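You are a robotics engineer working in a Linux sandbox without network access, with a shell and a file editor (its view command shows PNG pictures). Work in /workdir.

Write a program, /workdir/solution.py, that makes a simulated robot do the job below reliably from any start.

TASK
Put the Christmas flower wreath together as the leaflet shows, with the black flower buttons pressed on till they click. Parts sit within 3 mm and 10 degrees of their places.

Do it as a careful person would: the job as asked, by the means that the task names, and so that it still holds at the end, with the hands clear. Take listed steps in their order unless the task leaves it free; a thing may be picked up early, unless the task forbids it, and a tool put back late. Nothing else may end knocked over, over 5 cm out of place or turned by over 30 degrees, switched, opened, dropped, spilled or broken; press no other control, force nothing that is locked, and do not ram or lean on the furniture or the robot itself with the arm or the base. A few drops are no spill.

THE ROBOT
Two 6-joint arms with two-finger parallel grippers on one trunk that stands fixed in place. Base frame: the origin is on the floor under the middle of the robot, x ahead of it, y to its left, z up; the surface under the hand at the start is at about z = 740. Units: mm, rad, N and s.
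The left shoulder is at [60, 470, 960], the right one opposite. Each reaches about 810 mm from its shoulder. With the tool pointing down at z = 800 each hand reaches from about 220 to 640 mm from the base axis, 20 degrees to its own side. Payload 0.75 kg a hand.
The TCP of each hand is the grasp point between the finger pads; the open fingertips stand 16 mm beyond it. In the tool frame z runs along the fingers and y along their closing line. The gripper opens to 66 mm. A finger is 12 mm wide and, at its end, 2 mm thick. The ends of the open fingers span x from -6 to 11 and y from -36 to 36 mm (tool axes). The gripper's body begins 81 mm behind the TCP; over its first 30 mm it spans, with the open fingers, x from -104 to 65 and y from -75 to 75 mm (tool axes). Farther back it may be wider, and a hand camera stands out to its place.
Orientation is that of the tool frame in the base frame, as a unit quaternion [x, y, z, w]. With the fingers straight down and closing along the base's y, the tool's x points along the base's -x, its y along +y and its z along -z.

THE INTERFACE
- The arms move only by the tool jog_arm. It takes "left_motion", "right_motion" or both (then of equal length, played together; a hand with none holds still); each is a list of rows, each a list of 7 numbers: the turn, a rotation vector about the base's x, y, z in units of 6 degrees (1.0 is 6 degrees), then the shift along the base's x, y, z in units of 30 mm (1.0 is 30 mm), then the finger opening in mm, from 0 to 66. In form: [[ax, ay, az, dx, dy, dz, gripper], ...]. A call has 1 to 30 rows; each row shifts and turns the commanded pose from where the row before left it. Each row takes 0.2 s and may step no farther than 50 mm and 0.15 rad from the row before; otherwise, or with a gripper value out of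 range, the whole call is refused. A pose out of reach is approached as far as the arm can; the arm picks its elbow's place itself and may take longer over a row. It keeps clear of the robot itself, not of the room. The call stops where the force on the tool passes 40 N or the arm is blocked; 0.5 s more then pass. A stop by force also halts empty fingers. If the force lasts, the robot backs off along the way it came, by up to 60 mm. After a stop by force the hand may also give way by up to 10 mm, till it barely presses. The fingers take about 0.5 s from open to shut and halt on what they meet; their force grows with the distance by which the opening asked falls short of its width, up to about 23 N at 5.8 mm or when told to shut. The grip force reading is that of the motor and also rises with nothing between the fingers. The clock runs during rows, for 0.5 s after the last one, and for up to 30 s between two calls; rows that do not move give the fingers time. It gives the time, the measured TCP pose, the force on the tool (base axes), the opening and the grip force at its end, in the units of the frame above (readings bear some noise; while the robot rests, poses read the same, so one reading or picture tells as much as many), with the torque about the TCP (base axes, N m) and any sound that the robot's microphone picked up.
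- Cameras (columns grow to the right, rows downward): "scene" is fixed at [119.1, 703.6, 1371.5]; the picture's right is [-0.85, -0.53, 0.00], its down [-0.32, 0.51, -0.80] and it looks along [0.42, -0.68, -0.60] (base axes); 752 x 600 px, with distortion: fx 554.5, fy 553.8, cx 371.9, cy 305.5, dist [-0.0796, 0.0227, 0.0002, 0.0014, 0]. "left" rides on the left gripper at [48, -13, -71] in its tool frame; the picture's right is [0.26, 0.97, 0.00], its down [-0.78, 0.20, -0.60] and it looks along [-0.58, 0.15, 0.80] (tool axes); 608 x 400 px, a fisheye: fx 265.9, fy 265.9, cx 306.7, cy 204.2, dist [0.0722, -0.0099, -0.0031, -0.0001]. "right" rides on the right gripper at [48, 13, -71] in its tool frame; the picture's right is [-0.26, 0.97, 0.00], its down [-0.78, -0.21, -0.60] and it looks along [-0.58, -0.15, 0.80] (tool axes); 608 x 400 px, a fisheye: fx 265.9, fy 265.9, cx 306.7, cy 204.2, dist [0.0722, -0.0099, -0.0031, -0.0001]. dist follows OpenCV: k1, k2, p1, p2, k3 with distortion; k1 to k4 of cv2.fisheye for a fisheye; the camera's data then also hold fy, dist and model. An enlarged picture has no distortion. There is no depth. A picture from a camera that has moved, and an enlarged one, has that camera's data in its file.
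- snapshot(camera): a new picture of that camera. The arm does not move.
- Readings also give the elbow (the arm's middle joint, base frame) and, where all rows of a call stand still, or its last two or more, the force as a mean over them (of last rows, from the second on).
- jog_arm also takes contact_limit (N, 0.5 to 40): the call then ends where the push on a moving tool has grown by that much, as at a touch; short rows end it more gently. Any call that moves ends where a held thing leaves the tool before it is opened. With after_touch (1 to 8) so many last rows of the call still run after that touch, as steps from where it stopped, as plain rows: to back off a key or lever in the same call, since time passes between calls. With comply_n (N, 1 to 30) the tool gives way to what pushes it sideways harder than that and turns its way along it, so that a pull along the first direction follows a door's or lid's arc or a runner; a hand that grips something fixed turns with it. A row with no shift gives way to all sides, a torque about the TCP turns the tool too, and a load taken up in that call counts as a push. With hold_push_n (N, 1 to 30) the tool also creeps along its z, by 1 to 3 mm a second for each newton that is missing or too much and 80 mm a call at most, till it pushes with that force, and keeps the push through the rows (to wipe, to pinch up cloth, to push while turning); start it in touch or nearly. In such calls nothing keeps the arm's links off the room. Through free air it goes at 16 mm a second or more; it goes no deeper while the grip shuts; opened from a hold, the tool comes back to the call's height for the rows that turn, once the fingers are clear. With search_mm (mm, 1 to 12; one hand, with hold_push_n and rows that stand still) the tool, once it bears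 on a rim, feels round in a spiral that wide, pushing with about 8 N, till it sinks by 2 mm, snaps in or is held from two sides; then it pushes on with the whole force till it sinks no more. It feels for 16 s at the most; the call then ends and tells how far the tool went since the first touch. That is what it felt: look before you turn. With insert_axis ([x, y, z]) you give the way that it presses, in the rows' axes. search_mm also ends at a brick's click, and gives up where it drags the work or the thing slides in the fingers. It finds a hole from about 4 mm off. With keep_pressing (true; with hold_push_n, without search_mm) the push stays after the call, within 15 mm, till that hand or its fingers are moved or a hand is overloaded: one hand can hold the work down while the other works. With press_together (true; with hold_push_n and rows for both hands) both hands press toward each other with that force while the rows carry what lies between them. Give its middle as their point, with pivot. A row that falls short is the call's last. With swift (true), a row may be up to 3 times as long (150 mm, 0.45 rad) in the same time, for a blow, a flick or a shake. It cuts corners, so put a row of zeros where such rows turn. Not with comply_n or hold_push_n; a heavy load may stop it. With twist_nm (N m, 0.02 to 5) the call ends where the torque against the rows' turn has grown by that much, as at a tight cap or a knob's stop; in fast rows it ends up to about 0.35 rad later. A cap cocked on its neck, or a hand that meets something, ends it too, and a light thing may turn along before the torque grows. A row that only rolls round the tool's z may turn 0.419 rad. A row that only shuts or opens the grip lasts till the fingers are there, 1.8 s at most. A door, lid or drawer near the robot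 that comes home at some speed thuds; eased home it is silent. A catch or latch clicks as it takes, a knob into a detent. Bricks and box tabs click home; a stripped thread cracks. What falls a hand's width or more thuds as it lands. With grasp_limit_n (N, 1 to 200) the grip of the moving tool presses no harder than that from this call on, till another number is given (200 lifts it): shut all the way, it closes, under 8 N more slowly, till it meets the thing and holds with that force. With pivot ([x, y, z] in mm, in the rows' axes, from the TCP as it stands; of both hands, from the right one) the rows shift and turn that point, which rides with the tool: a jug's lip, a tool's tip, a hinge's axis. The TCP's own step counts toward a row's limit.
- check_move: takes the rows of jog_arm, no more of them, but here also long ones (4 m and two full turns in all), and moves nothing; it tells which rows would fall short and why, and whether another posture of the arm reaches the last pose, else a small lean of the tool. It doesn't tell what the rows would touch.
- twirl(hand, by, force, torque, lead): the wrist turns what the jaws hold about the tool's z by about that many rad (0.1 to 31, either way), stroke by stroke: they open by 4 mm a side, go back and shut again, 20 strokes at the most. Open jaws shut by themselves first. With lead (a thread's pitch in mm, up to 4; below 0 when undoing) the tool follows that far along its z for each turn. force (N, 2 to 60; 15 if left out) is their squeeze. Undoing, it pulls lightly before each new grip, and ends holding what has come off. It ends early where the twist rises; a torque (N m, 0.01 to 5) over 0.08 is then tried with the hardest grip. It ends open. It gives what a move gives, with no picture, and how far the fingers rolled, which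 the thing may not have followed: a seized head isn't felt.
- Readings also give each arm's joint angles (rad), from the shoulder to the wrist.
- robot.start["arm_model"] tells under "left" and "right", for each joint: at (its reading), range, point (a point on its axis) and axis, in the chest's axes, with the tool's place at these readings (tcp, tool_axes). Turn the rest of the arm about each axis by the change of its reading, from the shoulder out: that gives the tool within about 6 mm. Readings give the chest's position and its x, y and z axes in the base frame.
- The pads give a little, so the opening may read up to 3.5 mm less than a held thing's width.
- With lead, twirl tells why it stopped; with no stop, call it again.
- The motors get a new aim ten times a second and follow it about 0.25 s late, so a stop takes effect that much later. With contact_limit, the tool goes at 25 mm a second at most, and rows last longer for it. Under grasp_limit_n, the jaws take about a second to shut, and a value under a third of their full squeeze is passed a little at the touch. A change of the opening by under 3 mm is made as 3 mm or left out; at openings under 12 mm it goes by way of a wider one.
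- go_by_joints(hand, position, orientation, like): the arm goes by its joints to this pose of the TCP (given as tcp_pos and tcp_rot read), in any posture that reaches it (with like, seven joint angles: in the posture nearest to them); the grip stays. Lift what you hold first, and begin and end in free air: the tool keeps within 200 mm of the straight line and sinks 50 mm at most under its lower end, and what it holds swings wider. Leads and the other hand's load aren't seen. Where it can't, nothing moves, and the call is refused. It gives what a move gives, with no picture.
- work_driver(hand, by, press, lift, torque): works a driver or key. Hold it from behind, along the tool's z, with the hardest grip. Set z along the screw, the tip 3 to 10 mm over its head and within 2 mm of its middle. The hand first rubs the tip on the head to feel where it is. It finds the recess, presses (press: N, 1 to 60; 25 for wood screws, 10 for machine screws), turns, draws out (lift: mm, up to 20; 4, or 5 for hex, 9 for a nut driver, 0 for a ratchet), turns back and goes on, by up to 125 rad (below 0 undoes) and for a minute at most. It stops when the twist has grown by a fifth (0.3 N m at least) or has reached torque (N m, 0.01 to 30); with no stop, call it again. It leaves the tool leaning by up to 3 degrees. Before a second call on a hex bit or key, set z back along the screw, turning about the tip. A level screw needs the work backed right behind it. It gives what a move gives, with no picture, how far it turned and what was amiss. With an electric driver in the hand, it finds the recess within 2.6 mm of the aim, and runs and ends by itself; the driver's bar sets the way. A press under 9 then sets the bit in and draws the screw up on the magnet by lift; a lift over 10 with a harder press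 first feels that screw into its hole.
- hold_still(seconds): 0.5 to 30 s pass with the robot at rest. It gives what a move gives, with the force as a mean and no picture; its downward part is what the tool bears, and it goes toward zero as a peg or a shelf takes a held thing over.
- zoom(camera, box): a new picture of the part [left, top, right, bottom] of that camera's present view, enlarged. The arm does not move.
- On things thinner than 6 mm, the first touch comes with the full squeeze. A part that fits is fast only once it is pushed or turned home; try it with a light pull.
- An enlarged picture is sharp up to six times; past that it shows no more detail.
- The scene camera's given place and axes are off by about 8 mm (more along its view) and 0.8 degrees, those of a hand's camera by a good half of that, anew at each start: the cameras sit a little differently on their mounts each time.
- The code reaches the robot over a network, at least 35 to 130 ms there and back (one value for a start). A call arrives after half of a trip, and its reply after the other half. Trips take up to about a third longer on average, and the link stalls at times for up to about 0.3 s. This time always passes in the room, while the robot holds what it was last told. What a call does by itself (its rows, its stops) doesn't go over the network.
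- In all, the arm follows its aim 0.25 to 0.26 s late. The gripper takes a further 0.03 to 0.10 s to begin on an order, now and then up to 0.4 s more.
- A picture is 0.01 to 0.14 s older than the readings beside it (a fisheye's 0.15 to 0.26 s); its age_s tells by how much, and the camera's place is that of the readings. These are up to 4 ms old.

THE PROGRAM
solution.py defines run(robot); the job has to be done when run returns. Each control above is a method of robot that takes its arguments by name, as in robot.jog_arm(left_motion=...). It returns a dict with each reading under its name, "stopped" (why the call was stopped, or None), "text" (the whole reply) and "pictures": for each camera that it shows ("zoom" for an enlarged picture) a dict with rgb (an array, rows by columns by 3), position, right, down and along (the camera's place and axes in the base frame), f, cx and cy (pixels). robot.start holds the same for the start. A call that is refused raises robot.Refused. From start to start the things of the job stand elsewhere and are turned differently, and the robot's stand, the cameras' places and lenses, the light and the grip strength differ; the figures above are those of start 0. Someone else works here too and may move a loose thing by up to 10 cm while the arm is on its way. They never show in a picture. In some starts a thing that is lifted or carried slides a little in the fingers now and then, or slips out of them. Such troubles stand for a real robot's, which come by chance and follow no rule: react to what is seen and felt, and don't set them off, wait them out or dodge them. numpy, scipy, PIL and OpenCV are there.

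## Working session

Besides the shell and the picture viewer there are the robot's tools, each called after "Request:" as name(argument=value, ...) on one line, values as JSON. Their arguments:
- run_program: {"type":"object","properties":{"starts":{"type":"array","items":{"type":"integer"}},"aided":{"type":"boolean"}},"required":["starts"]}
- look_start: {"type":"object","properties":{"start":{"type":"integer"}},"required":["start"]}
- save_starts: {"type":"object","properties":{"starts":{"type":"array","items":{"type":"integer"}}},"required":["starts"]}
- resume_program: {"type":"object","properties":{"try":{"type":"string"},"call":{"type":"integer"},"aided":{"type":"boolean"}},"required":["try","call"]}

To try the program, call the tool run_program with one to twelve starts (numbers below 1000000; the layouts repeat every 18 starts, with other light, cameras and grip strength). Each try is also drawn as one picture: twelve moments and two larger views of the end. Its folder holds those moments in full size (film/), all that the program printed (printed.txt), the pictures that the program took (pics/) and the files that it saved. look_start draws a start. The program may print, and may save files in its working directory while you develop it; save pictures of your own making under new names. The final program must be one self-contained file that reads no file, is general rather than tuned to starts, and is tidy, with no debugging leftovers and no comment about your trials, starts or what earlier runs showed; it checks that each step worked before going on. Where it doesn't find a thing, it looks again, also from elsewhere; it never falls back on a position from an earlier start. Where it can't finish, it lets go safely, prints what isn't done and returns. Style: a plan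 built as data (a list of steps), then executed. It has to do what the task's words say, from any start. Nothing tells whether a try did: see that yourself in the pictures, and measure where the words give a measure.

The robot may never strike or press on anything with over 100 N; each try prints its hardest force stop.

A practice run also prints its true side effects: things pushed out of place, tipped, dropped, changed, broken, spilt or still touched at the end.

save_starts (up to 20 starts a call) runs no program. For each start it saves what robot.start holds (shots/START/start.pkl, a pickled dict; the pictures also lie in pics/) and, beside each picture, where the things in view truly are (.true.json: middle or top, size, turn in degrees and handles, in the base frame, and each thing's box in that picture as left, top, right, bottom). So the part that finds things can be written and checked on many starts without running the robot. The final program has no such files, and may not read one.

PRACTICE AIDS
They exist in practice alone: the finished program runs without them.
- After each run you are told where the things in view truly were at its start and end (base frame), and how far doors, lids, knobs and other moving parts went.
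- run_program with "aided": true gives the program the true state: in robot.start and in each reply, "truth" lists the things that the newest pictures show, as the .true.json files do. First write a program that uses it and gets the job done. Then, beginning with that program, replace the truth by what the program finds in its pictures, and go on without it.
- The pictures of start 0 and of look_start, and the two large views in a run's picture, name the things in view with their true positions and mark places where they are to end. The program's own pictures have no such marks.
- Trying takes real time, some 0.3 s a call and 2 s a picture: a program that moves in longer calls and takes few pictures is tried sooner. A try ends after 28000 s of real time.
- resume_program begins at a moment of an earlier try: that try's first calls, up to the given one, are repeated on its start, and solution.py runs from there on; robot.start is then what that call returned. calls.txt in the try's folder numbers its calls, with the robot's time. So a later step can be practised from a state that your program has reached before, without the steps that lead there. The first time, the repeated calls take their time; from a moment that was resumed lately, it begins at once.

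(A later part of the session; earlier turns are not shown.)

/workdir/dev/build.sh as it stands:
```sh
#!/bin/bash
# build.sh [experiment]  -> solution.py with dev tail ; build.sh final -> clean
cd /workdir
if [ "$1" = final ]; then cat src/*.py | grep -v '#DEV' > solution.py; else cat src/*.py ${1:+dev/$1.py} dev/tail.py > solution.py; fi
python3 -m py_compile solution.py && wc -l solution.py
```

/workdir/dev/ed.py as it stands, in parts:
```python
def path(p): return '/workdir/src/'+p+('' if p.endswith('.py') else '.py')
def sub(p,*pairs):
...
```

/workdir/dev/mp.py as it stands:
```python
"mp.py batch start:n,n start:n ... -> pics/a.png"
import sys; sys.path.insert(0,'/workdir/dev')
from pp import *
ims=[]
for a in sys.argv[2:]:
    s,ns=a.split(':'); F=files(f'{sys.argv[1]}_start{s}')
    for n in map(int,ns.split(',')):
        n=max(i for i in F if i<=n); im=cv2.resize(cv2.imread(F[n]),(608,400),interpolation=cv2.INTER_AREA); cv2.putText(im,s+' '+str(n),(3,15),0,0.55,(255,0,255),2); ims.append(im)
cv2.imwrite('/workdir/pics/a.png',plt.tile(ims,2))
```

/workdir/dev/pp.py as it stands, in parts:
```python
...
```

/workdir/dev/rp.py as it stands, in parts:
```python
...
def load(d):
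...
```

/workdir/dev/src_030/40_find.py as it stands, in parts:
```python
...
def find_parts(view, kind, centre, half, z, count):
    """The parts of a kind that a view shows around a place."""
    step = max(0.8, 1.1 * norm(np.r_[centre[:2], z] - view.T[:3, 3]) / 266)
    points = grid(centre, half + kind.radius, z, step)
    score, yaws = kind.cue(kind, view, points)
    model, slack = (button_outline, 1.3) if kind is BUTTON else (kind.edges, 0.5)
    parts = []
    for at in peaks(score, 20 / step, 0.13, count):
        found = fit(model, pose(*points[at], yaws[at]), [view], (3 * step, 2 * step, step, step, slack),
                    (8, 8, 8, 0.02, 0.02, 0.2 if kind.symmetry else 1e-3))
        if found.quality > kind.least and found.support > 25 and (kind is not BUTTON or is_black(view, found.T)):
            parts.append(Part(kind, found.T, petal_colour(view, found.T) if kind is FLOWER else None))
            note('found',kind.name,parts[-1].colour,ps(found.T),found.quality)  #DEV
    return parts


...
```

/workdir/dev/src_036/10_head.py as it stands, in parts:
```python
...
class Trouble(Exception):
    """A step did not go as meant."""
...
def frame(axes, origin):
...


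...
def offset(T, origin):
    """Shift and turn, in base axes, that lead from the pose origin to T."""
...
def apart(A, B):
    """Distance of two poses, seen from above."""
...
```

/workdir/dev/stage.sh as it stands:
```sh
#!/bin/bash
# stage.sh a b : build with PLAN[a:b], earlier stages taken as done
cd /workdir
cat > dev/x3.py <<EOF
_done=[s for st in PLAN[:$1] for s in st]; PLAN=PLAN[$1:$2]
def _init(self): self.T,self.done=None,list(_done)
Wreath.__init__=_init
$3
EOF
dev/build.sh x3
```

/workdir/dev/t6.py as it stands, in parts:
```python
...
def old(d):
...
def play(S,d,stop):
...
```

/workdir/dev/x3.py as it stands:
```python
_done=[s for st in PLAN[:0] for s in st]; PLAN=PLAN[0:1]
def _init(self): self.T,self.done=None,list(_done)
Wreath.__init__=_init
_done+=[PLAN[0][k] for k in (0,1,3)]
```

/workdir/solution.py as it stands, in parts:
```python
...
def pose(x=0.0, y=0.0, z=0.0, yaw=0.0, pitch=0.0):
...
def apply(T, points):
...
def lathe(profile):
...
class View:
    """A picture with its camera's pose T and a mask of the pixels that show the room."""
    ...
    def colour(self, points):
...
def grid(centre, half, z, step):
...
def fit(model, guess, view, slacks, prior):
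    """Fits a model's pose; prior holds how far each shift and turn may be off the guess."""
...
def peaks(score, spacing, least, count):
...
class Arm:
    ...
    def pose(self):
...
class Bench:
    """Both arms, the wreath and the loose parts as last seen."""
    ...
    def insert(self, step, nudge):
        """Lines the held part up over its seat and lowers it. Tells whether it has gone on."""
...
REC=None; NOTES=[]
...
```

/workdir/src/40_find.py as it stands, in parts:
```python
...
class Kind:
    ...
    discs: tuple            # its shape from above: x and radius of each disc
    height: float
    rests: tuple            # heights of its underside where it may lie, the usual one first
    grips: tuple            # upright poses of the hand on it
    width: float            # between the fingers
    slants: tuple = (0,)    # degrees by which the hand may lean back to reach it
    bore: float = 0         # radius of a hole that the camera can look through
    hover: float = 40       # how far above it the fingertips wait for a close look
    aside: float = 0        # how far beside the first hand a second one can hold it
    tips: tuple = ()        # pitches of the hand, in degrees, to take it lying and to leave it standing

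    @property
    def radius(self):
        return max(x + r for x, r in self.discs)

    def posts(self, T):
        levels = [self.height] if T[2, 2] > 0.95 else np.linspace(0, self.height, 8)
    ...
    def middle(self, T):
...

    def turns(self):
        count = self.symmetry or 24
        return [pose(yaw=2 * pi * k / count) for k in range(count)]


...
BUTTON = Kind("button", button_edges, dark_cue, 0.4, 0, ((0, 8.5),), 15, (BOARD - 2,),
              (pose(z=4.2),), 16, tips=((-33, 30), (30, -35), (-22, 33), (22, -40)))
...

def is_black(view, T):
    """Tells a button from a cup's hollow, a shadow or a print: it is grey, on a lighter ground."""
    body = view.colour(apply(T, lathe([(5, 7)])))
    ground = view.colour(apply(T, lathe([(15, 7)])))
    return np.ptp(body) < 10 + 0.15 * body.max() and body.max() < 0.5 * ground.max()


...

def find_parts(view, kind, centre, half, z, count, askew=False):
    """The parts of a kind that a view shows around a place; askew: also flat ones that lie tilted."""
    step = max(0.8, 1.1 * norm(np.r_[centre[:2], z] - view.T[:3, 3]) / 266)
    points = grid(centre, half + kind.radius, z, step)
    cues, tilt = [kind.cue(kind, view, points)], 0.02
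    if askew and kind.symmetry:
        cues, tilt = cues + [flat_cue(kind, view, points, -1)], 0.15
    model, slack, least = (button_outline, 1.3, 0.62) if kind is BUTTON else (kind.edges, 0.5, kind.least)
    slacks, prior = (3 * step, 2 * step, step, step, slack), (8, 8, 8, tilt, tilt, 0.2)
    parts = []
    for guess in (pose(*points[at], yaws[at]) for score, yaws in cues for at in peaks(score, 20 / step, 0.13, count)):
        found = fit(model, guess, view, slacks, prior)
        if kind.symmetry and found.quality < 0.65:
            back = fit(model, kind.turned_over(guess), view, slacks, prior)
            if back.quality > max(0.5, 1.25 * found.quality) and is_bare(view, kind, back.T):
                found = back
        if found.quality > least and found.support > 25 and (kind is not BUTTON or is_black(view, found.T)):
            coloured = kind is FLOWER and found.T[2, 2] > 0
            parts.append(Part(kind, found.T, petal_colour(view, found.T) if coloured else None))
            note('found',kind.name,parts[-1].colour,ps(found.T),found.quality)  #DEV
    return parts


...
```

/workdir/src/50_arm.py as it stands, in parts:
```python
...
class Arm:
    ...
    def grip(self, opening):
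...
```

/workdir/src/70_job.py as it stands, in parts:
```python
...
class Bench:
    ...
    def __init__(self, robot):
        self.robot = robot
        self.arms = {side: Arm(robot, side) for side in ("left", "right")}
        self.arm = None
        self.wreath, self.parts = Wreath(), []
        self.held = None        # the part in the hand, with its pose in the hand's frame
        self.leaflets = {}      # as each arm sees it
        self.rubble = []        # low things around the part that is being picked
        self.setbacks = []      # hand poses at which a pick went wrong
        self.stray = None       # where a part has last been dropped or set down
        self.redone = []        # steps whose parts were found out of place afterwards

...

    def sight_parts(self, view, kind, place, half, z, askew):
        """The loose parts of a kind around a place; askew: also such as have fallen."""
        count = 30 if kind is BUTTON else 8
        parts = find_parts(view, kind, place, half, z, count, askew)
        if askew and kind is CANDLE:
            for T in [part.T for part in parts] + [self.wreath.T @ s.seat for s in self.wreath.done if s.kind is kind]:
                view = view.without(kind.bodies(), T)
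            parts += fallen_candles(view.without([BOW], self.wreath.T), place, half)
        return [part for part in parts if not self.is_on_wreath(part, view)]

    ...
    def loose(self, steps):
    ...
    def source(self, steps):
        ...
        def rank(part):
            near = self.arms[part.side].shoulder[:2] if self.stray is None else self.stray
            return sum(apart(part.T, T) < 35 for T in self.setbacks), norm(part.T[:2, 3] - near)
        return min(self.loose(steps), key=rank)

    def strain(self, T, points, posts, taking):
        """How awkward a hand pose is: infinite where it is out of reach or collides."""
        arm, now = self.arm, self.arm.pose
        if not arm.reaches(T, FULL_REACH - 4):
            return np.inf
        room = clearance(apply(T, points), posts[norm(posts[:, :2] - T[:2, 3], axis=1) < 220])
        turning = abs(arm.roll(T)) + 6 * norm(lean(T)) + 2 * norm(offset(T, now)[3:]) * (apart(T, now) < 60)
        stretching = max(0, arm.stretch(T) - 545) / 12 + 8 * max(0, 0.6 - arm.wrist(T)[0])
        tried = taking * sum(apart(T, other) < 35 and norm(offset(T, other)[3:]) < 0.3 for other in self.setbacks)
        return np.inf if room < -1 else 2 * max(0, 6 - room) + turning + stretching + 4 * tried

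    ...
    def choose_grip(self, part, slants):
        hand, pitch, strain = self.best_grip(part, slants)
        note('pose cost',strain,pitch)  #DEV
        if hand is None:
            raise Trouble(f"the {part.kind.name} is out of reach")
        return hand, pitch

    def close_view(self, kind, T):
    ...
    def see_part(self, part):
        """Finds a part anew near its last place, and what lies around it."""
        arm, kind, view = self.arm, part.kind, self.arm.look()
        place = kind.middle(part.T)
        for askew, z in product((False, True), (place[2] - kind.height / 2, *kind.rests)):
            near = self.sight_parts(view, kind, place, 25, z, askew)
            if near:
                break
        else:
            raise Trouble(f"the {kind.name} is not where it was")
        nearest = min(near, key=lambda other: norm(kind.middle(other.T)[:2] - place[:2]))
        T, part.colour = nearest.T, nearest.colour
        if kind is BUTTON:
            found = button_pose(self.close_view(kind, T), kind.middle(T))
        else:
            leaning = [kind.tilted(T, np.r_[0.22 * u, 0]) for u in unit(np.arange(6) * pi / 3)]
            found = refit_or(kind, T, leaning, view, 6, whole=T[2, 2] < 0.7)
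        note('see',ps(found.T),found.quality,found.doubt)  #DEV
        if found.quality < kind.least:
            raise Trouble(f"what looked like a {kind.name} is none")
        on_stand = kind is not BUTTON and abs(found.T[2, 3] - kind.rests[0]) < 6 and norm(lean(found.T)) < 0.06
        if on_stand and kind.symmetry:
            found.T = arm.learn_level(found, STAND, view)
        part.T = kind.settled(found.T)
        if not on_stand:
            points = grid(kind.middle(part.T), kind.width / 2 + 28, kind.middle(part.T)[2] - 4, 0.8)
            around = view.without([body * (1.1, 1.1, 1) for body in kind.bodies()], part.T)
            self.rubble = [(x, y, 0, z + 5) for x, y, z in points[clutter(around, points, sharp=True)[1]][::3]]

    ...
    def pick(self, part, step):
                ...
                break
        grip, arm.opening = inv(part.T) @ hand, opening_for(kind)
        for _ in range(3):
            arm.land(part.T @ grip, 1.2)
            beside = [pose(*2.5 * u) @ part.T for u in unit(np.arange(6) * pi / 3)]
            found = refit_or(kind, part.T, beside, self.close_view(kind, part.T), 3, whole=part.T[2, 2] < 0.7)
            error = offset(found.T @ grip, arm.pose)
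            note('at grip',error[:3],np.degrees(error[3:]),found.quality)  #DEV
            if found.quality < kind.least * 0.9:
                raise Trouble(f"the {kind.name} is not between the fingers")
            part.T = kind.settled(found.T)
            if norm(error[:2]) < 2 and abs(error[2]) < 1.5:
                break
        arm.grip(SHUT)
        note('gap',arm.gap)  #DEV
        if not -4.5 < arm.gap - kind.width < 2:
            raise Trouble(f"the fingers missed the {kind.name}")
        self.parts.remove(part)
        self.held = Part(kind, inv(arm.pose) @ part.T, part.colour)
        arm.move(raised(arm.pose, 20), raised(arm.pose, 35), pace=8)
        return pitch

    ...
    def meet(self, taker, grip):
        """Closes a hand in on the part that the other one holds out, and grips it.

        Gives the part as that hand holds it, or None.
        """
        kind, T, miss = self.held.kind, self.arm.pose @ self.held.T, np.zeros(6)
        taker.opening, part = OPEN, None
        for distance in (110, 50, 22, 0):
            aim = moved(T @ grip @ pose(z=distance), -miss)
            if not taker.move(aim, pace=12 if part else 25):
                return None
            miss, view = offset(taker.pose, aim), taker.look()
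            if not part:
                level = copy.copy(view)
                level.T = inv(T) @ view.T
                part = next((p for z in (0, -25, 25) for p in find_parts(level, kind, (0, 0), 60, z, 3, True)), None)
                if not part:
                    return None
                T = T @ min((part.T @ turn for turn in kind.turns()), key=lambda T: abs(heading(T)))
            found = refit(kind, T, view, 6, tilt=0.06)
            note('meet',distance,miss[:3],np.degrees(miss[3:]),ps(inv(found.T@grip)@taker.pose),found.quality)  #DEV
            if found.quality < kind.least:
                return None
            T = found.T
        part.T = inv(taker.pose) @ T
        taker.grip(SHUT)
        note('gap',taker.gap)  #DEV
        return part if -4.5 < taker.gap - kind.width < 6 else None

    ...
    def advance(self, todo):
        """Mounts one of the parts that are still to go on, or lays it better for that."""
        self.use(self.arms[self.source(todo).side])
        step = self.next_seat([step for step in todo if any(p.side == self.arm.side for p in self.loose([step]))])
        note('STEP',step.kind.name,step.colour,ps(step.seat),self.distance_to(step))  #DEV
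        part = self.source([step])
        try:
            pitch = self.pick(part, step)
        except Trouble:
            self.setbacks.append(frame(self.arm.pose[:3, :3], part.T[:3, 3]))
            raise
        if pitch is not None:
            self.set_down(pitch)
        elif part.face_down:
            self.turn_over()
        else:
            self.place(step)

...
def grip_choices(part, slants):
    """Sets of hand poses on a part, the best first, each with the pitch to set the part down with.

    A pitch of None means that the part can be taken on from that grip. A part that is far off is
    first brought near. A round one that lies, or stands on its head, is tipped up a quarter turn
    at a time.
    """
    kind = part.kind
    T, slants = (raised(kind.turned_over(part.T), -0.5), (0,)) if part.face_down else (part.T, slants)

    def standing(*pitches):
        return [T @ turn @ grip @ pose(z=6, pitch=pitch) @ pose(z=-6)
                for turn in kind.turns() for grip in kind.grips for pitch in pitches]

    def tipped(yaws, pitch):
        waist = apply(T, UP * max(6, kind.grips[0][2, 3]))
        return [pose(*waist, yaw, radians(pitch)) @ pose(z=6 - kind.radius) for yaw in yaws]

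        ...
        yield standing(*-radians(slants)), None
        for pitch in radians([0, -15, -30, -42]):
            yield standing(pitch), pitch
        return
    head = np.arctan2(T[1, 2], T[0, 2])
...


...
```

```bash
cd /workdir; python3 dev/mp.py 039 321:1143,1174 306:1020,1123,1126,1135; awk -F'[][ ]' '$2>=1137 && $2<=1146' runs/039_start321/notes.txt | grep -vE '\] (ring|sink|push|misfit)' | cut -c1-170 | head -30;  awk -F'[][ ]' '$2>=1011 && $2<=1135' runs/039_start306/notes.txt | grep -E 'found|fallen|pose cost|STEP' | cut -c1-170 | head -30
```

```text
[1137 1737] plan -22.25 1 7 0 inf None 0
[1137 1737] STEP candle None [-68.94  68.94   0.     0.     0.   135.  ] 600.63
[1137 1737] pose cost 2.42 None
[1140 1742] fallen 717 [552.27 -74.86 749.14 -10.25 -90.12 173.44] 0.61
[1140 1742] see [552.44 -74.6  748.67 -10.4  -90.16 173.34] 0.61 [0.51 0.64 1.01 0.03 0.03 0.02]
[1140 1742] pose cost 17.29 0.84
[1143 1746] fallen 684 [557.44 -70.23 751.    -7.75 -89.29 175.1 ] 0.78
[1143 1746] see [557.66 -70.26 750.9   -7.72 -89.33 175.12] 0.78 [1.38 0.26 0.62 0.03 0.01 0.  ]
[1143 1746] pose cost 12.61 0.84
[1144 1749] land [  4.88   0.97   8.59  -2.56 -17.54   9.46] [-0.02 -0.6   1.47  3.07  1.2  -2.55]
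[1145 1752] land [  4.08   1.43   8.69  -7.1  -13.15   9.09] [ 1.93 -0.21  3.87  2.04 -5.82  1.24]
[1145 1752] bears 8.69
[1145 1752] TROUBLE the hand was stopped on its way down
[1019 1500] found candle None [ 534.08 -247.65  745.4    -0.25   -0.07    0.16] 0.60
[1022 1503] found candle None [ 556.9  -360.17  743.77   -0.07   -0.03    0.08] 0.62
[1022 1503] found candle None [ 545.06 -303.53  746.03    0.01   -0.03    0.34] 0.70
[1022 1503] found candle None [ 533.08 -247.88  748.34    0.09    0.24    0.06] 0.72
[1025 1506] found candle None [ 533.22 -249.73  746.13   -0.06   -0.2    -0.01] 0.75
[1025 1506] fallen 440 [ 576.79 -344.38  759.43  -68.15  -58.94  130.85] 0.21
[1031 1512] STEP candle None [68.94 68.94  0.    0.    0.   45.  ] 609.37
[1031 1512] pose cost 3.00 None
[1034 1516] found candle None [ 534.   -249.35  746.76    0.82   -0.08   -0.42] 0.74
[1034 1516] pose cost 2.96 None
[1059 1557] STEP candle None [-68.94  68.94   0.     0.     0.   135.  ] 602.09
[1059 1557] pose cost 2.94 None
[1062 1562] found candle None [ 557.54 -360.54  749.06    0.39    0.06   -0.64] 0.75
[1062 1562] pose cost 2.89 None
[1082 1595] STEP candle None [ 68.94 -68.94   0.     0.     0.   -45.  ] 472.41
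[1082 1595] pose cost 2.89 None
[1085 1601] found candle None [ 543.03 -303.76  744.83    0.84   -0.37    0.1 ] 0.70
[1085 1601] pose cost 2.90 None
[1111 1640] found candle None [400.88  28.66 747.87   0.21  -0.31  -0.09] 0.68
[1111 1640] found candle None [ 426.34 -169.78  752.98    0.11   -0.02    0.16] 0.74
[1111 1640] found candle None [512.17 -58.76 749.7    0.    -0.41   0.04] 0.61
[1111 1640] fallen 400 [ 674.88 -179.79  764.38  -95.42  -24.71  105.71] 0.57
[1117 1649] found candle None [ 427.59 -170.77  750.54   -0.37   -0.14    0.04] 0.58
[1117 1649] found candle None [515.94 -59.52 748.26  -0.13   0.     0.  ] 0.69
[1120 1653] found candle None [403.73  26.12 750.84   0.26  -0.41   0.31] 0.64
[1120 1653] found candle None [513.87 -59.89 749.74   0.15  -0.26   0.06] 0.68
[1120 1653] fallen 393 [ 671.66 -177.15  765.46  -96.88  -22.15  104.1 ] 0.38
[1126 1662] fallen 529 [ 683.98 -185.39  755.4   -98.64  -25.12  104.91] 0.60
[1126 1662] STEP candle None [ -68.94  -68.94    0.      0.      0.   -135.  ] 469.37
[1126 1662] pose cost 1000 None
```

View /workdir/pics/a.png

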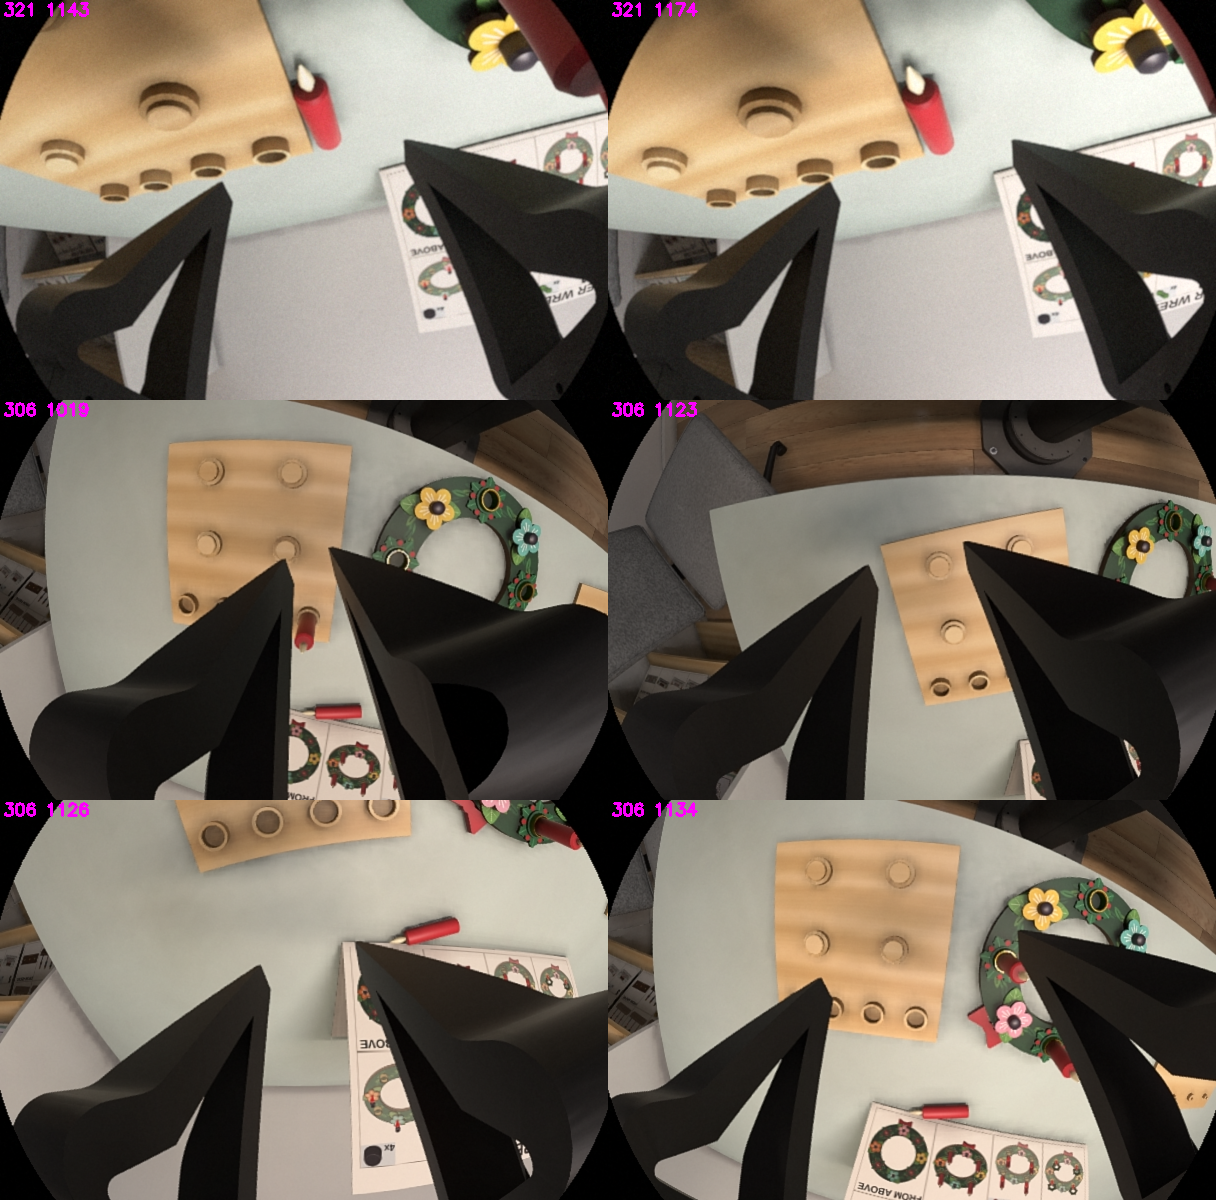

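```bash
cd /workdir; cat dev/t6.py dev/t15.py dev/ed.py; sed -n 1,60p dev/rp.py
```

```text
import sys; sys.path.insert(0,'/workdir/dev')
from rp import *
import plt, importlib.util
np.set_printoptions(suppress=True,precision=2,linewidth=170)
def old(d):
    sp=importlib.util.spec_from_file_location('old',f'/workdir/runs/{d}/solution.py'); m=importlib.util.module_from_spec(sp); sys.modules['old']=m; sp.loader.exec_module(m); m.dev_floor=lambda *a:None; return m
def play(S,d,stop):
    S.REC=S.Recorder(Replay(d,stop))
    try: S._run(S.REC)
    except End: pass
import sys; sys.path.insert(0,'/workdir/dev')
from rp import *
import importlib.util, plt
def old(d):
    spec=importlib.util.spec_from_file_location('S',f'/workdir/runs/{d}/solution.py'); S=importlib.util.module_from_spec(spec); sys.modules['S']=S; spec.loader.exec_module(S); return S
d,stop=sys.argv[1],int(sys.argv[2])
S=old(d); S.dev_floor=lambda *a:None; keep={}
o=S.Bench.see_part
def see(self,part):
    keep['b']=self; o(self,part); keep['part']=part
S.Bench.see_part=see
ol=S.Arm.look
def look(self,at=None,radius=None):
    v=ol(self,at,radius)
    if at is None: keep['v']=v
    return v
S.Arm.look=look
ld=S.Arm.land
def land(self,goal,*a):
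    keep['goal']=goal; return ld(self,goal,*a)
S.Arm.land=land
try: S._run(Replay(d,stop))
except End: pass
b,v,part=keep['b'],keep['v'],keep['part']
k=3; im=cv2.resize(v.rgb[:,:,::-1],None,fx=k,fy=k,interpolation=cv2.INTER_CUBIC)
for x,y,r,z in b.rubble:
    u=(v.project(np.array([x,y,z-5]))+.5)*k; cv2.circle(im,(int(u[0]),int(u[1])),2,(0,0,255),-1)
for p in S.apply(keep['goal'],S.hand_points(S.opening_for(part.kind))[:56:7]):
    u=(v.project(p)+.5)*k; cv2.circle(im,(int(u[0]),int(u[1])),3,(0,255,0),-1)
u=(v.project(part.T[:3,3])*k).astype(int)
cv2.imwrite(f'/workdir/pics/r{d[-3:]}.png',im[max(0,u[1]-300):u[1]+300,max(0,u[0]-350):u[0]+350])
def path(p): return '/workdir/src/'+p+('' if p.endswith('.py') else '.py')
def sub(p,*pairs):
    p=path(p); s=open(p).read()
    for a,b in pairs:
        assert s.count(a)==1,(p,s.count(a),a)
        s=s.replace(a,b)
    open(p,'w').write(s)
def between(p,a,b,new):
    p=path(p); s=open(p).read(); i=s.index(a); j=s.index(b,i) if b else len(s); open(p,'w').write(s[:i]+new+s[j:])
"replay helpers"
import pickle,cv2,numpy as np,glob,sys,os
sys.path[:0]=['/workdir','/workdir/dev']
class End(BaseException): pass
class Refused(Exception): pass
def load(d):
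    first,log=pickle.load(open(f'/workdir/runs/{d}/log.pkl','rb')); return first,log
def pic(f,meta):
    p=dict(meta); p['rgb']=cv2.imread(f)[:,:,::-1].copy(); return p
class Replay:
    Refused=Refused
    def __init__(s,d,stop=None,base=0):
        s.d=d; s.start,s.log=load(d); s.i=0; s.stop=stop or len(s.log); s.k=0
        n=sum(len(r.get('pictures') or ()) for _,_,r in s.log if not isinstance(r,str))
        s.files=sorted(glob.glob(f'/workdir/runs/{d}/pics/*.png'),key=lambda f:int(os.path.basename(f).split('_')[0]))[-n:]
    def __getattr__(s,name):
        def call(**k):
            if s.i>=s.stop: raise End()
            n,kk,r=s.log[s.i]; s.i+=1
            if n!=name: print('DIVERGED at',s.i,n,name); raise End()
            if isinstance(r,str): raise Refused(r)
            r=dict(r)
            if r.get('pictures'): r['pictures']={c:pic(s.files[s.k],m) for c,m in r['pictures'].items()}; s.k+=1
            return r
        return call
def draw(S,v,model,T,im=None,k=1,col=(255,0,255)):
    if im is None: im=cv2.resize(v.rgb[:,:,::-1],None,fx=k,fy=k,interpolation=cv2.INTER_CUBIC)
    E=model(S.apply(S.inv(T),v.T[:3,3])); uv=v.project(S.apply(T,E[:,:3])); ok=(E[:,12]>0)&v.shows(uv)
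    for u in (uv[ok]+.5)*k-.5: cv2.circle(im,(int(u[0]*16),int(u[1]*16)),11,col,-1,cv2.LINE_AA,4)
    return im
```

```bash
cd /workdir; cat > dev/t20.py <<'EOF'
"harvest see_part views for a run: t20.py run -> /tmp/see_<run>.pkl"
import sys; sys.path.insert(0,'/workdir/dev')
from t6 import *
d=sys.argv[1]; S=old(d); out=[]
o=S.Bench.sight_parts
def sp(self,view,kind,place,half,z,askew):
    r=o(self,view,kind,place,half,z,askew)
    if half==25 and kind.name=='button' and not askew: out.append((S.REC.n,dict(rgb=view.rgb,f=view.f,centre=view.centre,fisheye=view.fisheye,T=view.T,mask=view.mask),np.array(place),z,len(r),self.wreath.T))
    return r
S.Bench.sight_parts=sp
play(S,d,int(sys.argv[2]) if len(sys.argv)>2 else None)
pickle.dump(out,open(f'/tmp/see_{d}.pkl','wb'))
EOF
time python3 dev/t20.py 039_start311 710; dev/build.sh; cat > dev/t21.py <<'EOF'
import sys; sys.path.insert(0,'/workdir/dev')
from t6 import *
import solution as S
for n,vd,place,z,cnt,W in pickle.load(open(f'/tmp/see_{sys.argv[1]}.pkl','rb')):
    v=S.View.__new__(S.View); v.__dict__.update(vd); v.slopes={}
    kind=S.BUTTON; step=0.8; pts=S.grid(place,25+kind.radius,z,step); sc,_=kind.cue(kind,v,pts)
    res=[]
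    for at in S.peaks(sc,20/step,0.03,5):
        f=S.fit(S.button_outline,S.pose(*pts[at]),v,(3*step,2*step,step,step,1.3),(8,8,8,.02,.02,.2))
        body=v.colour(S.apply(f.T,S.lathe([(5,7)]))); g=v.colour(S.apply(f.T,S.lathe([(15,7)])))
        res.append('%.2f q%.2f s%d %s %s %s'%(sc[at],f.quality,f.support,(f.T[:3,3]-place).round(),body,g))
    print(n,cnt,round(z),res)
EOF
python3 dev/t21.py 039_start311
```

```text
2125 solution.py
439 1 746 ['0.26 q0.99 s59 [ -4. -11.  -1.] [54.  50.5 56.5] [166. 145. 112.]']
478 0 747 ['0.23 q0.63 s37 [ -4.   3. -10.] [40.  37.  40.5] [71.  75.5 74.5]', '0.17 q0.21 s12 [-31.   3.  -9.] [39. 49. 41.] [50.  58.5 52. ]', '0.06 q0.18 s10 [36.  9. -6.] [113.5 122.  121.5] [124.  133.  129.5]']
478 0 746 ['0.23 q0.63 s37 [ -4.   3. -11.] [39.5 37.  40.5] [71.  75.5 74.5]', '0.17 q0.19 s11 [-33.  -0.  -9.] [37.5 48.5 41. ] [47.  57.5 49. ]', '0.06 q0.18 s10 [36.  9. -7.] [114.5 122.  122. ] [123.5 133.  129.5]']
501 1 740 ['0.25 q0.99 s59 [ -6.   6. -10.] [48. 46. 52.] [132.  145.5 144. ]', '0.09 q0.35 s20 [-36. -21.  -5.] [47.  66.  52.5] [72.5 90.  77. ]', '0.07 q0.25 s15 [-15. -32.  -8.] [63.5 89.  58. ] [83. 90. 90.]']
534 0 748 ['0.35 q0.34 s20 [ 30.  17. -11.] [24.  34.5 21. ] [87.  91.5 83. ]', '0.16 q0.09 s5 [-34.  18.  -7.] [25.5 35.  25. ] [40.  53.5 40.5]']
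534 0 746 ['0.36 q0.33 s19 [ 31.  17. -13.] [24. 34. 21.] [84.5 89.5 83. ]', '0.16 q0.08 s4 [-34.  19.  -9.] [24. 35. 25.] [39.5 53.  40.5]']
551 0 742 []
551 0 746 []
568 1 740 ['0.27 q0.98 s59 [ -2.  -1. -11.] [43. 41. 46.] [128. 141. 139.]']
601 0 746 ['0.28 q0.49 s29 [ -1. -14.  -8.] [28.5 26.5 29. ] [87.5 93.  89.5]', '0.24 q1.00 s59 [27. 19. 12.] [64. 59. 67.] [223.5 165.5 180. ]', '0.17 q0.20 s12 [-33.   4.  -8.] [22. 32. 24.] [31. 43. 33.]', '0.06 q0.14 s8 [-30. -21.  -9.] [42.  58.5 48. ] [55. 66. 50.]']
601 0 746 ['0.28 q0.49 s29 [ -1. -14.  -8.] [28.5 26.5 29. ] [87.5 93.  89.5]', '0.24 q1.00 s59 [27. 19. 12.] [64. 59. 67.] [223.5 165.5 180. ]', '0.17 q0.20 s12 [-33.   4.  -8.] [22. 32. 24.] [30. 43. 33.]', '0.06 q0.09 s5 [-33. -25.  -5.] [44.  62.5 49.5] [46.  66.5 50. ]']
618 1 736 ['0.25 q0.99 s59 [-2. -3. -7.] [50.  48.  53.5] [137.5 150.  149. ]', '0.04 q0.29 s17 [33. 33. -5.] [107. 116. 111.] [130. 142. 136.]']
672 0 746 ['0.25 q0.11 s6 [32. 18. -8.] [106.  93.  99.] [222.  165.  180.5]', '0.24 q0.53 s31 [ -0. -14.  -8.] [32. 29. 33.] [82.  86.5 84. ]', '0.14 q0.09 s5 [-31.  -9.  -9.] [28.5 43.5 32.5] [31.5 43.  34. ]', '0.11 q0.15 s8 [-18.  21.  -5.] [24. 38. 28.] [34. 50. 39.]']
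672 0 746 ['0.25 q0.09 s5 [32. 18. -8.] [105.5  96.5 102.5] [221.5 163.5 181.5]', '0.24 q0.52 s31 [ -0. -13.  -7.] [32. 29. 32.] [82.  86.5 84. ]', '0.15 q0.09 s5 [-31.  -9.  -9.] [28.5 43.5 32.5] [31.5 43.  34. ]', '0.11 q0.14 s8 [-18.  21.  -5.] [24. 38. 28.] [34.  50.5 38.5]']
689 0 746 ['0.39 q0.35 s20 [32. -2. -1.] [21.5 25.  19. ] [83.  78.5 78. ]', '0.32 q0.98 s59 [27. 21. 12.] [40.  36.5 41. ] [157.5 107.  125. ]', '0.14 q0.18 s11 [-14.  23.  -8.] [21. 33. 25.] [28. 42. 31.]', '0.08 q0.05 s3 [-32. -11.  -8.] [55.5 72.  61. ] [58. 67. 61.]', '0.04 q0.19 s11 [-29. -35.  -9.] [150.5 159.5 158.5] [115. 126. 124.]']
689 0 746 ['0.39 q0.34 s20 [32. -2. -2.] [21.5 25.  19. ] [83. 78. 78.]', '0.32 q0.98 s59 [27. 21. 12.] [39.5 36.5 41. ] [157.5 107.  125. ]', '0.14 q0.18 s10 [-14.  23.  -8.] [21. 33. 25.] [28. 42. 31.]', '0.08 q0.05 s3 [-32. -11.  -8.] [56.  71.5 61. ] [57.5 67.  61. ]', '0.04 q0.19 s11 [-29. -35.  -9.] [150.  159.  158.5] [116. 125. 123.]']
706 0 746 ['0.29 q0.53 s31 [ -1. -13.  -6.] [26.5 25.  26. ] [83.5 85.  81.5]', '0.26 q1.00 s59 [27. 19. 11.] [56.  51.  57.5] [197.  144.5 161. ]', '0.17 q0.19 s11 [-33.   4.  -8.] [19. 29. 22.] [27. 37. 29.]']
706 0 746 ['0.29 q0.53 s31 [ -1. -13.  -6.] [26.  25.5 26. ] [82.  85.  81.5]', '0.26 q1.00 s59 [27. 19. 11.] [56.  51.  57.5] [197.5 144.5 163. ]', '0.16 q0.19 s11 [-33.   4.  -8.] [18.5 29.5 21.5] [27. 37. 29.]']
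real	0m50.813s
user	0m48.721s
sys	0m0.808s
```

```bash
cd /workdir; cp -r src dev/src_039; cat > /tmp/e.py <<'EOF'
import sys; sys.path.insert(0,'/workdir/dev')
from ed import *
sub('40_find',
('''def is_black(view, T):
    """Tells a button from a cup's hollow, a shadow or a print: it is grey, on a lighter ground."""
    body = view.colour(apply(T, lathe([(5, 7)])))
    ground = view.colour(apply(T, lathe([(15, 7)])))
    return np.ptp(body) < 10 + 0.15 * body.max() and body.max() < 0.5 * ground.max()
''','''def is_button(view, found, lenient):
    """Tells a button from a cup's hollow, a shadow or a print: it is grey, on a lighter ground.

    With lenient, a part of it may merge with the dark wall of the ring.
    """
    body, ground = (view.colour(apply(found.T, lathe([(radius, 7)]))) for radius in (5, 15))
    outlined, darkness = (0.45, 0.65) if lenient else (0.62, 0.5)
    return found.quality > outlined and np.ptp(body) < 10 + 0.15 * body.max() and body.max() < darkness * ground.max()
'''),
('''def find_parts(view, kind, centre, half, z, count, askew=False):''','''def find_parts(view, kind, centre, half, z, count, askew=False, lenient=False):'''),
('''    model, slack, least = (button_outline, 1.3, 0.62) if kind is BUTTON else (kind.edges, 0.5, kind.least)
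''','''    model, slack = (button_outline, 1.3) if kind is BUTTON else (kind.edges, 0.5)
'''),
('''        if found.quality > least and found.support > 25 and (kind is not BUTTON or is_black(view, found.T)):''',
'''        if found.support > 25 and (is_button(view, found, lenient) if kind is BUTTON else found.quality > kind.least):'''),
('''    def turns(self):''','''    def is_gripped(self, gap):
        return -4.5 < gap - self.width < (6 if self.aside else 2)

    def turns(self):'''),
('''    aside: float = 0        # how far beside the first hand a second one can hold it''','''    aside: float = 0        # how far beside the usual grip it can also be held'''),
)
sub('70_job',
('''    def sight_parts(self, view, kind, place, half, z, askew):''','''    def sight_parts(self, view, kind, place, half, z, askew, lenient=False):'''),
('''        parts = find_parts(view, kind, place, half, z, count, askew)''','''        parts = find_parts(view, kind, place, half, z, count, askew, lenient)'''),
('''            near = self.sight_parts(view, kind, place, 25, z, askew)''','''            near = self.sight_parts(view, kind, place, 25, z, askew, lenient=askew)'''),
('''            return sum(apart(part.T, T) < 35 for T in self.setbacks), norm(part.T[:2, 3] - near)
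        return min(self.loose(steps), key=rank)
''','''            return len(self.setbacks_at(part.T)), norm(part.T[:2, 3] - near)
        return min(self.loose(steps), key=rank)

    def setbacks_at(self, T):
        return [other for other in self.setbacks if apart(T, other) < 35]
'''),
('''        """How awkward a hand pose is: infinite where it is out of reach or collides."""''','''        """How awkward a hand pose is: infinite where it is out of reach, collides or has failed twice."""'''),
('''        tried = taking * sum(apart(T, other) < 35 and norm(offset(T, other)[3:]) < 0.3 for other in self.setbacks)
        return np.inf if room < -1 else 2 * max(0, 6 - room) + turning + stretching + 4 * tried''',
'''        tried = taking * sum(norm(offset(T, other)[3:]) < 0.2 for other in self.setbacks_at(T))
        return np.inf if room < -1 or tried > 1 else 2 * max(0, 6 - room) + turning + stretching + 4 * tried'''),
('''            if found.quality < kind.least * 0.9:
                raise Trouble(f"the {kind.name} is not between the fingers")
''','''            if found.quality < kind.least * 0.9:
                if self.setbacks_at(part.T):
                    break       # it may be hidden from here: the grip will tell
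                raise Trouble(f"the {kind.name} is not between the fingers")
'''),
('''        if not -4.5 < arm.gap - kind.width < 2:''','''        if not kind.is_gripped(arm.gap):'''),
('''        return part if -4.5 < taker.gap - kind.width < 6 else None''','''        return part if kind.is_gripped(taker.gap) else None'''),
('''    A pitch of None means that the part can be taken on from that grip. A part that is far off is
    first brought near. A round one that lies, or stands on its head, is tipped up a quarter turn
    at a time.
''','''    A pitch of None means that the part can be taken on from that grip. A part that is far off or
    hemmed in is first brought to a free spot. A round one that lies, or stands on its head, is
    tipped up a quarter turn at a time.
'''),
('''    def standing(*pitches):
        return [T @ turn @ grip @ pose(z=6, pitch=pitch) @ pose(z=-6)
                for turn in kind.turns() for grip in kind.grips for pitch in pitches]
''','''    def standing(*pitches):
        return [T @ turn @ grip @ pose(z=6, pitch=pitch) @ pose(z=-6)
                for turn in kind.turns() for grip in kind.grips for pitch in pitches]
'''),
('''        for pitch in radians([0, -15, -30, -42]):
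            yield standing(pitch), pitch
''','''        yield [hand @ pose(x) for hand in standing(0) for x in {-kind.aside, kind.aside}], 0
        for pitch in radians([-15, -30, -42]):
            yield standing(pitch), pitch
'''),
)
EOF
python3 /tmp/e.py; dev/build.sh; grep -n "DROP" runs/039_start{307,310,311,312,313,315,321}/notes.txt | cut -c1-120; head -3 runs/039_start310/calls.txt; sed -n 52,60p runs/039_start310/calls.txt | cut -c1-150
```

```text
2137 solution.py
runs/039_start307/notes.txt:188:[197 295] STOP (test) DROP leaf pair None 0.94 [458.51 147.06 812.46  -0.06  -0.1  -42.8
runs/039_start307/notes.txt:607:[598 894] STOP (test) DROP button None 0.36 [338.34 181.54 800.35  -0.14  -0.04   2.18]
runs/039_start310/notes.txt:47:[53 75] STOP (test) DROP leaf pair None 0.48 [431.34 308.7  806.63  -0.1   -0.73  -6.67]
runs/039_start311/notes.txt:78:[83 130] STOP (test) DROP leaf pair None 0.54 [377.29 245.15 806.68  -0.14   0.   -74.22]
runs/039_start311/notes.txt:341:[313 515] STOP (test) DROP flower teal 0.15 [435.88 373.82 801.37  -0.26  -0.22 -28.51]
runs/039_start311/notes.txt:508:[449 729] STOP (test) DROP button None 0.78 [346.52 212.94 810.24  -0.13  -0.1  -48.67]
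runs/039_start312/notes.txt:50:[56 81] STOP (test) DROP leaf pair None 0.45 [403.81 351.91 804.01   0.    -0.67 -17.26]
runs/039_start313/notes.txt:52:[54 80] STOP (test) DROP leaf pair None 0.90 [458.96 185.66 811.54   0.12  -0.52 -26.96]
runs/039_start315/notes.txt:171:[194 282] STOP (test) DROP leaf pair None 0.90 [464.03 129.04 810.04  -0.68   0.04 -44.7
runs/039_start321/notes.txt:415:[395 586] STOP (test) DROP button None 0.06 [421.63 647.98 781.48   0.05  -0.49  22.77]
runs/039_start321/notes.txt:638:[686 1028] STOP (test) DROP collar None 0.53 [355.59 -59.14 801.44  -0.03  -0.43  53.05]
runs/039_start321/notes.txt:863:[930 1409] STOP (test) DROP candle None 0.85 [484.57  21.04 854.26  25.82 -16.94  57.4 ]
1 4.6 s jog_arm
2 5.4 s go_by_joints
3 6.5 s jog_arm
52 74.2 s jog_arm
53 75.0 s go_by_joints
54 76.3 s jog_arm
55 77.7 s jog_arm
56 80.5 s jog_arm
57 81.2 s go_by_joints
58 81.3 s snapshot
59 82.9 s jog_arm
60 84.4 s jog_arm
```

```bash
cd /workdir; cat > /tmp/e.py <<'EOF'
import sys; sys.path.insert(0,'/workdir/dev')
from ed import *
sub('70_job',
('''        self.setbacks = []      # hand poses at which a pick went wrong
''','''        self.grasp = None       # the hand's pose for the pick that is under way
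        self.setbacks = []      # such poses of picks that went wrong
'''),
('''            return len(self.setbacks_at(part.T)), norm(part.T[:2, 3] - near)''','''            return self.setbacks_with(part), norm(part.T[:2, 3] - near)'''),
('''    def setbacks_at(self, T):
        return [other for other in self.setbacks if apart(T, other) < 35]
''','''    def setbacks_with(self, part):
        return sum(apart(pose(*part.kind.middle(part.T)), grasp) < 35 for grasp in self.setbacks)
'''),
('''        tried = taking * sum(norm(offset(T, other)[3:]) < 0.2 for other in self.setbacks_at(T))''',
'''        tried = taking * sum(apart(T, grasp) < 12 and norm(offset(T, grasp)[3:]) < 0.2 for grasp in self.setbacks)'''),
('''                if self.setbacks_at(part.T):''','''                if self.setbacks_with(part):'''),
('''        if hand is None:
            raise Trouble(f"the {part.kind.name} is out of reach")
        return hand, pitch
''','''        self.grasp = pose(*part.kind.middle(part.T)) if hand is None else hand
        if hand is None:
            raise Trouble(f"the {part.kind.name} is out of reach")
        return hand, pitch
'''),
('''            self.setbacks.append(frame(self.arm.pose[:3, :3], part.T[:3, 3]))''','''            self.setbacks.append(self.grasp)'''),
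)
EOF
python3 /tmp/e.py; dev/stage.sh 0 1; grep -n "TROUBLE the leaf pair is not in the hand" runs/039_start{310,312,313,315}/notes.txt | cut -c1-100
```

```text
2143 solution.py
runs/039_start310/notes.txt:50:[58 81] TROUBLE the leaf pair is not in the hand
runs/039_start312/notes.txt:53:[61 87] TROUBLE the leaf pair is not in the hand
runs/039_start313/notes.txt:55:[59 84] TROUBLE the leaf pair is not in the hand
runs/039_start315/notes.txt:174:[199 287] TROUBLE the leaf pair is not in the hand
```

Request:
resume_program(try="039_start310", call=58)

```text
start 310: the program ran to its end; ended at 364 s after 201 calls; force stops 0; side effects: none; picture: runs/040_start310/film.png
truly, at the start (base frame, mm): wreath ring middle [475.0, 12.0, 759.0], turned 15.0 degrees; wooden leaf pair middle [346.0, 442.0, 760.0], turned -179.0 degrees; pink wooden flower middle [517.0, 383.0, 760.0], turned 91.0 degrees; holly collar middle [345.0, -240.0, 761.0], turned 120.0 degrees; red battery candle middle [520.0, -206.0, 794.0], turned 90.0 degrees; wooden leaf pair middle [347.0, 378.0, 760.0], turned -179.0 degrees; orange wooden flower middle [439.0, 446.0, 760.0], turned 116.0 degrees; holly collar middle [345.0, -340.0, 761.0], turned 120.0 degrees; red battery candle middle [520.0, -262.0, 794.0], turned 90.0 degrees; wooden leaf pair middle [348.0, 314.0, 760.0], turned -179.0 degrees; teal wooden flower middle [441.0, 317.0, 760.0], turned 141.0 degrees; holly collar middle [435.0, -240.0, 761.0], turned 120.0 degrees; red battery candle middle [520.0, -318.0, 794.0], turned 90.0 degrees; wooden leaf pair middle [349.0, 250.0, 760.0], turned -179.0 degrees; yellow wooden flower middle [517.0, 254.0, 760.0], turned 166.0 degrees; holly collar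 middle [435.0, -340.0, 761.0], turned 120.0 degrees
truly, at the end (base frame, mm): wreath ring middle [372.0, 82.0, 759.0], turned -135.0 degrees; wooden leaf pair middle [310.0, 6.0, 758.0], turned 94.0 degrees; pink wooden flower middle [514.0, 379.0, 760.0], turned 91.0 degrees; holly collar middle [345.0, -240.0, 761.0], turned 120.0 degrees; red battery candle middle [520.0, -206.0, 794.0], turned 90.0 degrees; wooden leaf pair middle [447.0, 5.0, 758.0], turned 2.0 degrees; orange wooden flower middle [437.0, 441.0, 760.0], turned 116.0 degrees; holly collar middle [345.0, -340.0, 761.0], turned 120.0 degrees; red battery candle middle [520.0, -262.0, 794.0], turned 90.0 degrees; wooden leaf pair middle [311.0, 143.0, 758.0], turned -175.0 degrees; teal wooden flower middle [429.0, 326.0, 757.0], turned 144.0 degrees; holly collar middle [435.0, -240.0, 761.0], turned 120.0 degrees; red battery candle middle [520.0, -318.0, 794.0], turned 90.0 degrees; wooden leaf pair middle [448.0, 142.0, 758.0], turned 95.0 degrees; yellow wooden flower middle [515.0, 249.0, 760.0], turned 166.0 degrees; holly collar middle [435.0, -340.0, 761.0], turned 120.0 degrees
The wreath is complete.
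```

Request:
resume_program(try="039_start312", call=61)

```text
start 312: the program ran to its end; ended at 726 s after 418 calls; force stops 0; side effects: none; picture: runs/041_start312/film.png
truly, at the start (base frame, mm): wreath ring middle [441.0, 91.0, 759.0], turned -88.0 degrees; wooden leaf pair middle [318.0, 514.0, 760.0], turned 179.0 degrees; pink wooden flower middle [487.0, 448.0, 760.0], turned 89.0 degrees; holly collar middle [363.0, -131.0, 761.0], turned 118.0 degrees; red battery candle middle [540.0, -105.0, 794.0], turned 88.0 degrees; wooden leaf pair middle [317.0, 450.0, 760.0], turned 179.0 degrees; orange wooden flower middle [411.0, 514.0, 760.0], turned 114.0 degrees; holly collar middle [359.0, -231.0, 761.0], turned 118.0 degrees; red battery candle middle [537.0, -161.0, 794.0], turned 88.0 degrees; wooden leaf pair middle [316.0, 386.0, 760.0], turned 179.0 degrees; teal wooden flower middle [408.0, 385.0, 760.0], turned 139.0 degrees; holly collar middle [453.0, -135.0, 761.0], turned 118.0 degrees; red battery candle middle [535.0, -217.0, 794.0], turned 88.0 degrees; wooden leaf pair middle [315.0, 322.0, 760.0], turned 179.0 degrees; yellow wooden flower middle [483.0, 319.0, 760.0], turned 164.0 degrees; holly collar middle [449.0, -235.0, 761.0], turned 118.0 degrees
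truly, at the end (base frame, mm): wreath ring middle [374.0, 85.0, 759.0], turned -131.0 degrees; wooden leaf pair middle [445.0, 150.0, 758.0], turned 99.0 degrees; pink wooden flower middle [490.0, 462.0, 760.0], turned 89.0 degrees; holly collar middle [363.0, -131.0, 761.0], turned 118.0 degrees; red battery candle middle [540.0, -105.0, 794.0], turned 88.0 degrees; wooden leaf pair middle [318.0, 5.0, 758.0], turned -81.0 degrees; orange wooden flower middle [415.0, 527.0, 760.0], turned 114.0 degrees; holly collar middle [359.0, -231.0, 761.0], turned 118.0 degrees; wooden leaf pair middle [309.0, 141.0, 758.0], turned 9.0 degrees; teal wooden flower middle [412.0, 387.0, 759.0], turned 102.0 degrees; holly collar middle [453.0, -135.0, 761.0], turned 118.0 degrees; wooden leaf pair middle [454.0, 13.0, 758.0], turned 9.0 degrees; yellow wooden flower middle [487.0, 333.0, 760.0], turned 164.0 degrees; holly collar middle [449.0, -235.0, 761.0], turned 118.0 degrees; flower button middle [414.0, 462.0, 763.0], turned 88.0 degrees; flower button middle [374.0, 623.0, 747.0], turned 5.0 degrees
The wreath is complete.
```

Request:
resume_program(try="039_start313", call=59)

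```text
start 313: the program ran to its end; ended at 759 s after 449 calls; force stops 0; side effects: none; picture: runs/042_start313/film.png
truly, at the start (base frame, mm): wreath ring middle [479.0, 58.0, 759.0], turned 16.0 degrees; wooden leaf pair middle [412.0, 479.0, 760.0], turned 178.0 degrees; pink wooden flower middle [579.0, 411.0, 760.0], turned 88.0 degrees; holly collar middle [391.0, -186.0, 761.0], turned 120.0 degrees; red battery candle middle [566.0, -150.0, 794.0], turned 90.0 degrees; wooden leaf pair middle [409.0, 415.0, 760.0], turned 178.0 degrees; orange wooden flower middle [505.0, 477.0, 760.0], turned 113.0 degrees; holly collar middle [392.0, -286.0, 761.0], turned 120.0 degrees; red battery candle middle [566.0, -206.0, 794.0], turned 90.0 degrees; wooden leaf pair middle [407.0, 351.0, 760.0], turned 178.0 degrees; teal wooden flower middle [500.0, 349.0, 760.0], turned 138.0 degrees; holly collar middle [481.0, -185.0, 761.0], turned 120.0 degrees; red battery candle middle [567.0, -262.0, 794.0], turned 90.0 degrees; wooden leaf pair middle [405.0, 287.0, 760.0], turned 178.0 degrees; yellow wooden flower middle [573.0, 282.0, 760.0], turned 163.0 degrees; holly collar middle [482.0, -285.0, 761.0], turned 120.0 degrees
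truly, at the end (base frame, mm): wreath ring middle [479.0, 58.0, 759.0], turned 16.0 degrees; wooden leaf pair middle [450.0, 671.0, 744.0], turned -147.0 degrees; pink wooden flower middle [579.0, 411.0, 760.0], turned 88.0 degrees; holly collar middle [391.0, -186.0, 761.0], turned 120.0 degrees; red battery candle middle [566.0, -150.0, 794.0], turned 90.0 degrees; wooden leaf pair middle [459.0, 182.0, 758.0], turned 157.0 degrees; orange wooden flower middle [505.0, 478.0, 760.0], turned 113.0 degrees; holly collar middle [392.0, -286.0, 761.0], turned 120.0 degrees; red battery candle middle [566.0, -206.0, 794.0], turned 90.0 degrees; wooden leaf pair middle [407.0, 352.0, 760.0], turned 178.0 degrees; teal wooden flower middle [500.0, 349.0, 760.0], turned 138.0 degrees; holly collar middle [481.0, -185.0, 761.0], turned 120.0 degrees; red battery candle middle [567.0, -262.0, 794.0], turned 90.0 degrees; wooden leaf pair middle [405.0, 288.0, 760.0], turned 178.0 degrees; yellow wooden flower middle [573.0, 282.0, 760.0], turned 163.0 degrees; holly collar middle [482.0, -285.0, 761.0], turned 120.0 degrees
Stopped, because the seat is out of reach.
Not mounted: a leaf pair
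Not mounted: a leaf pair
Not mounted: a leaf pair
Not mounted: a leaf pair
```

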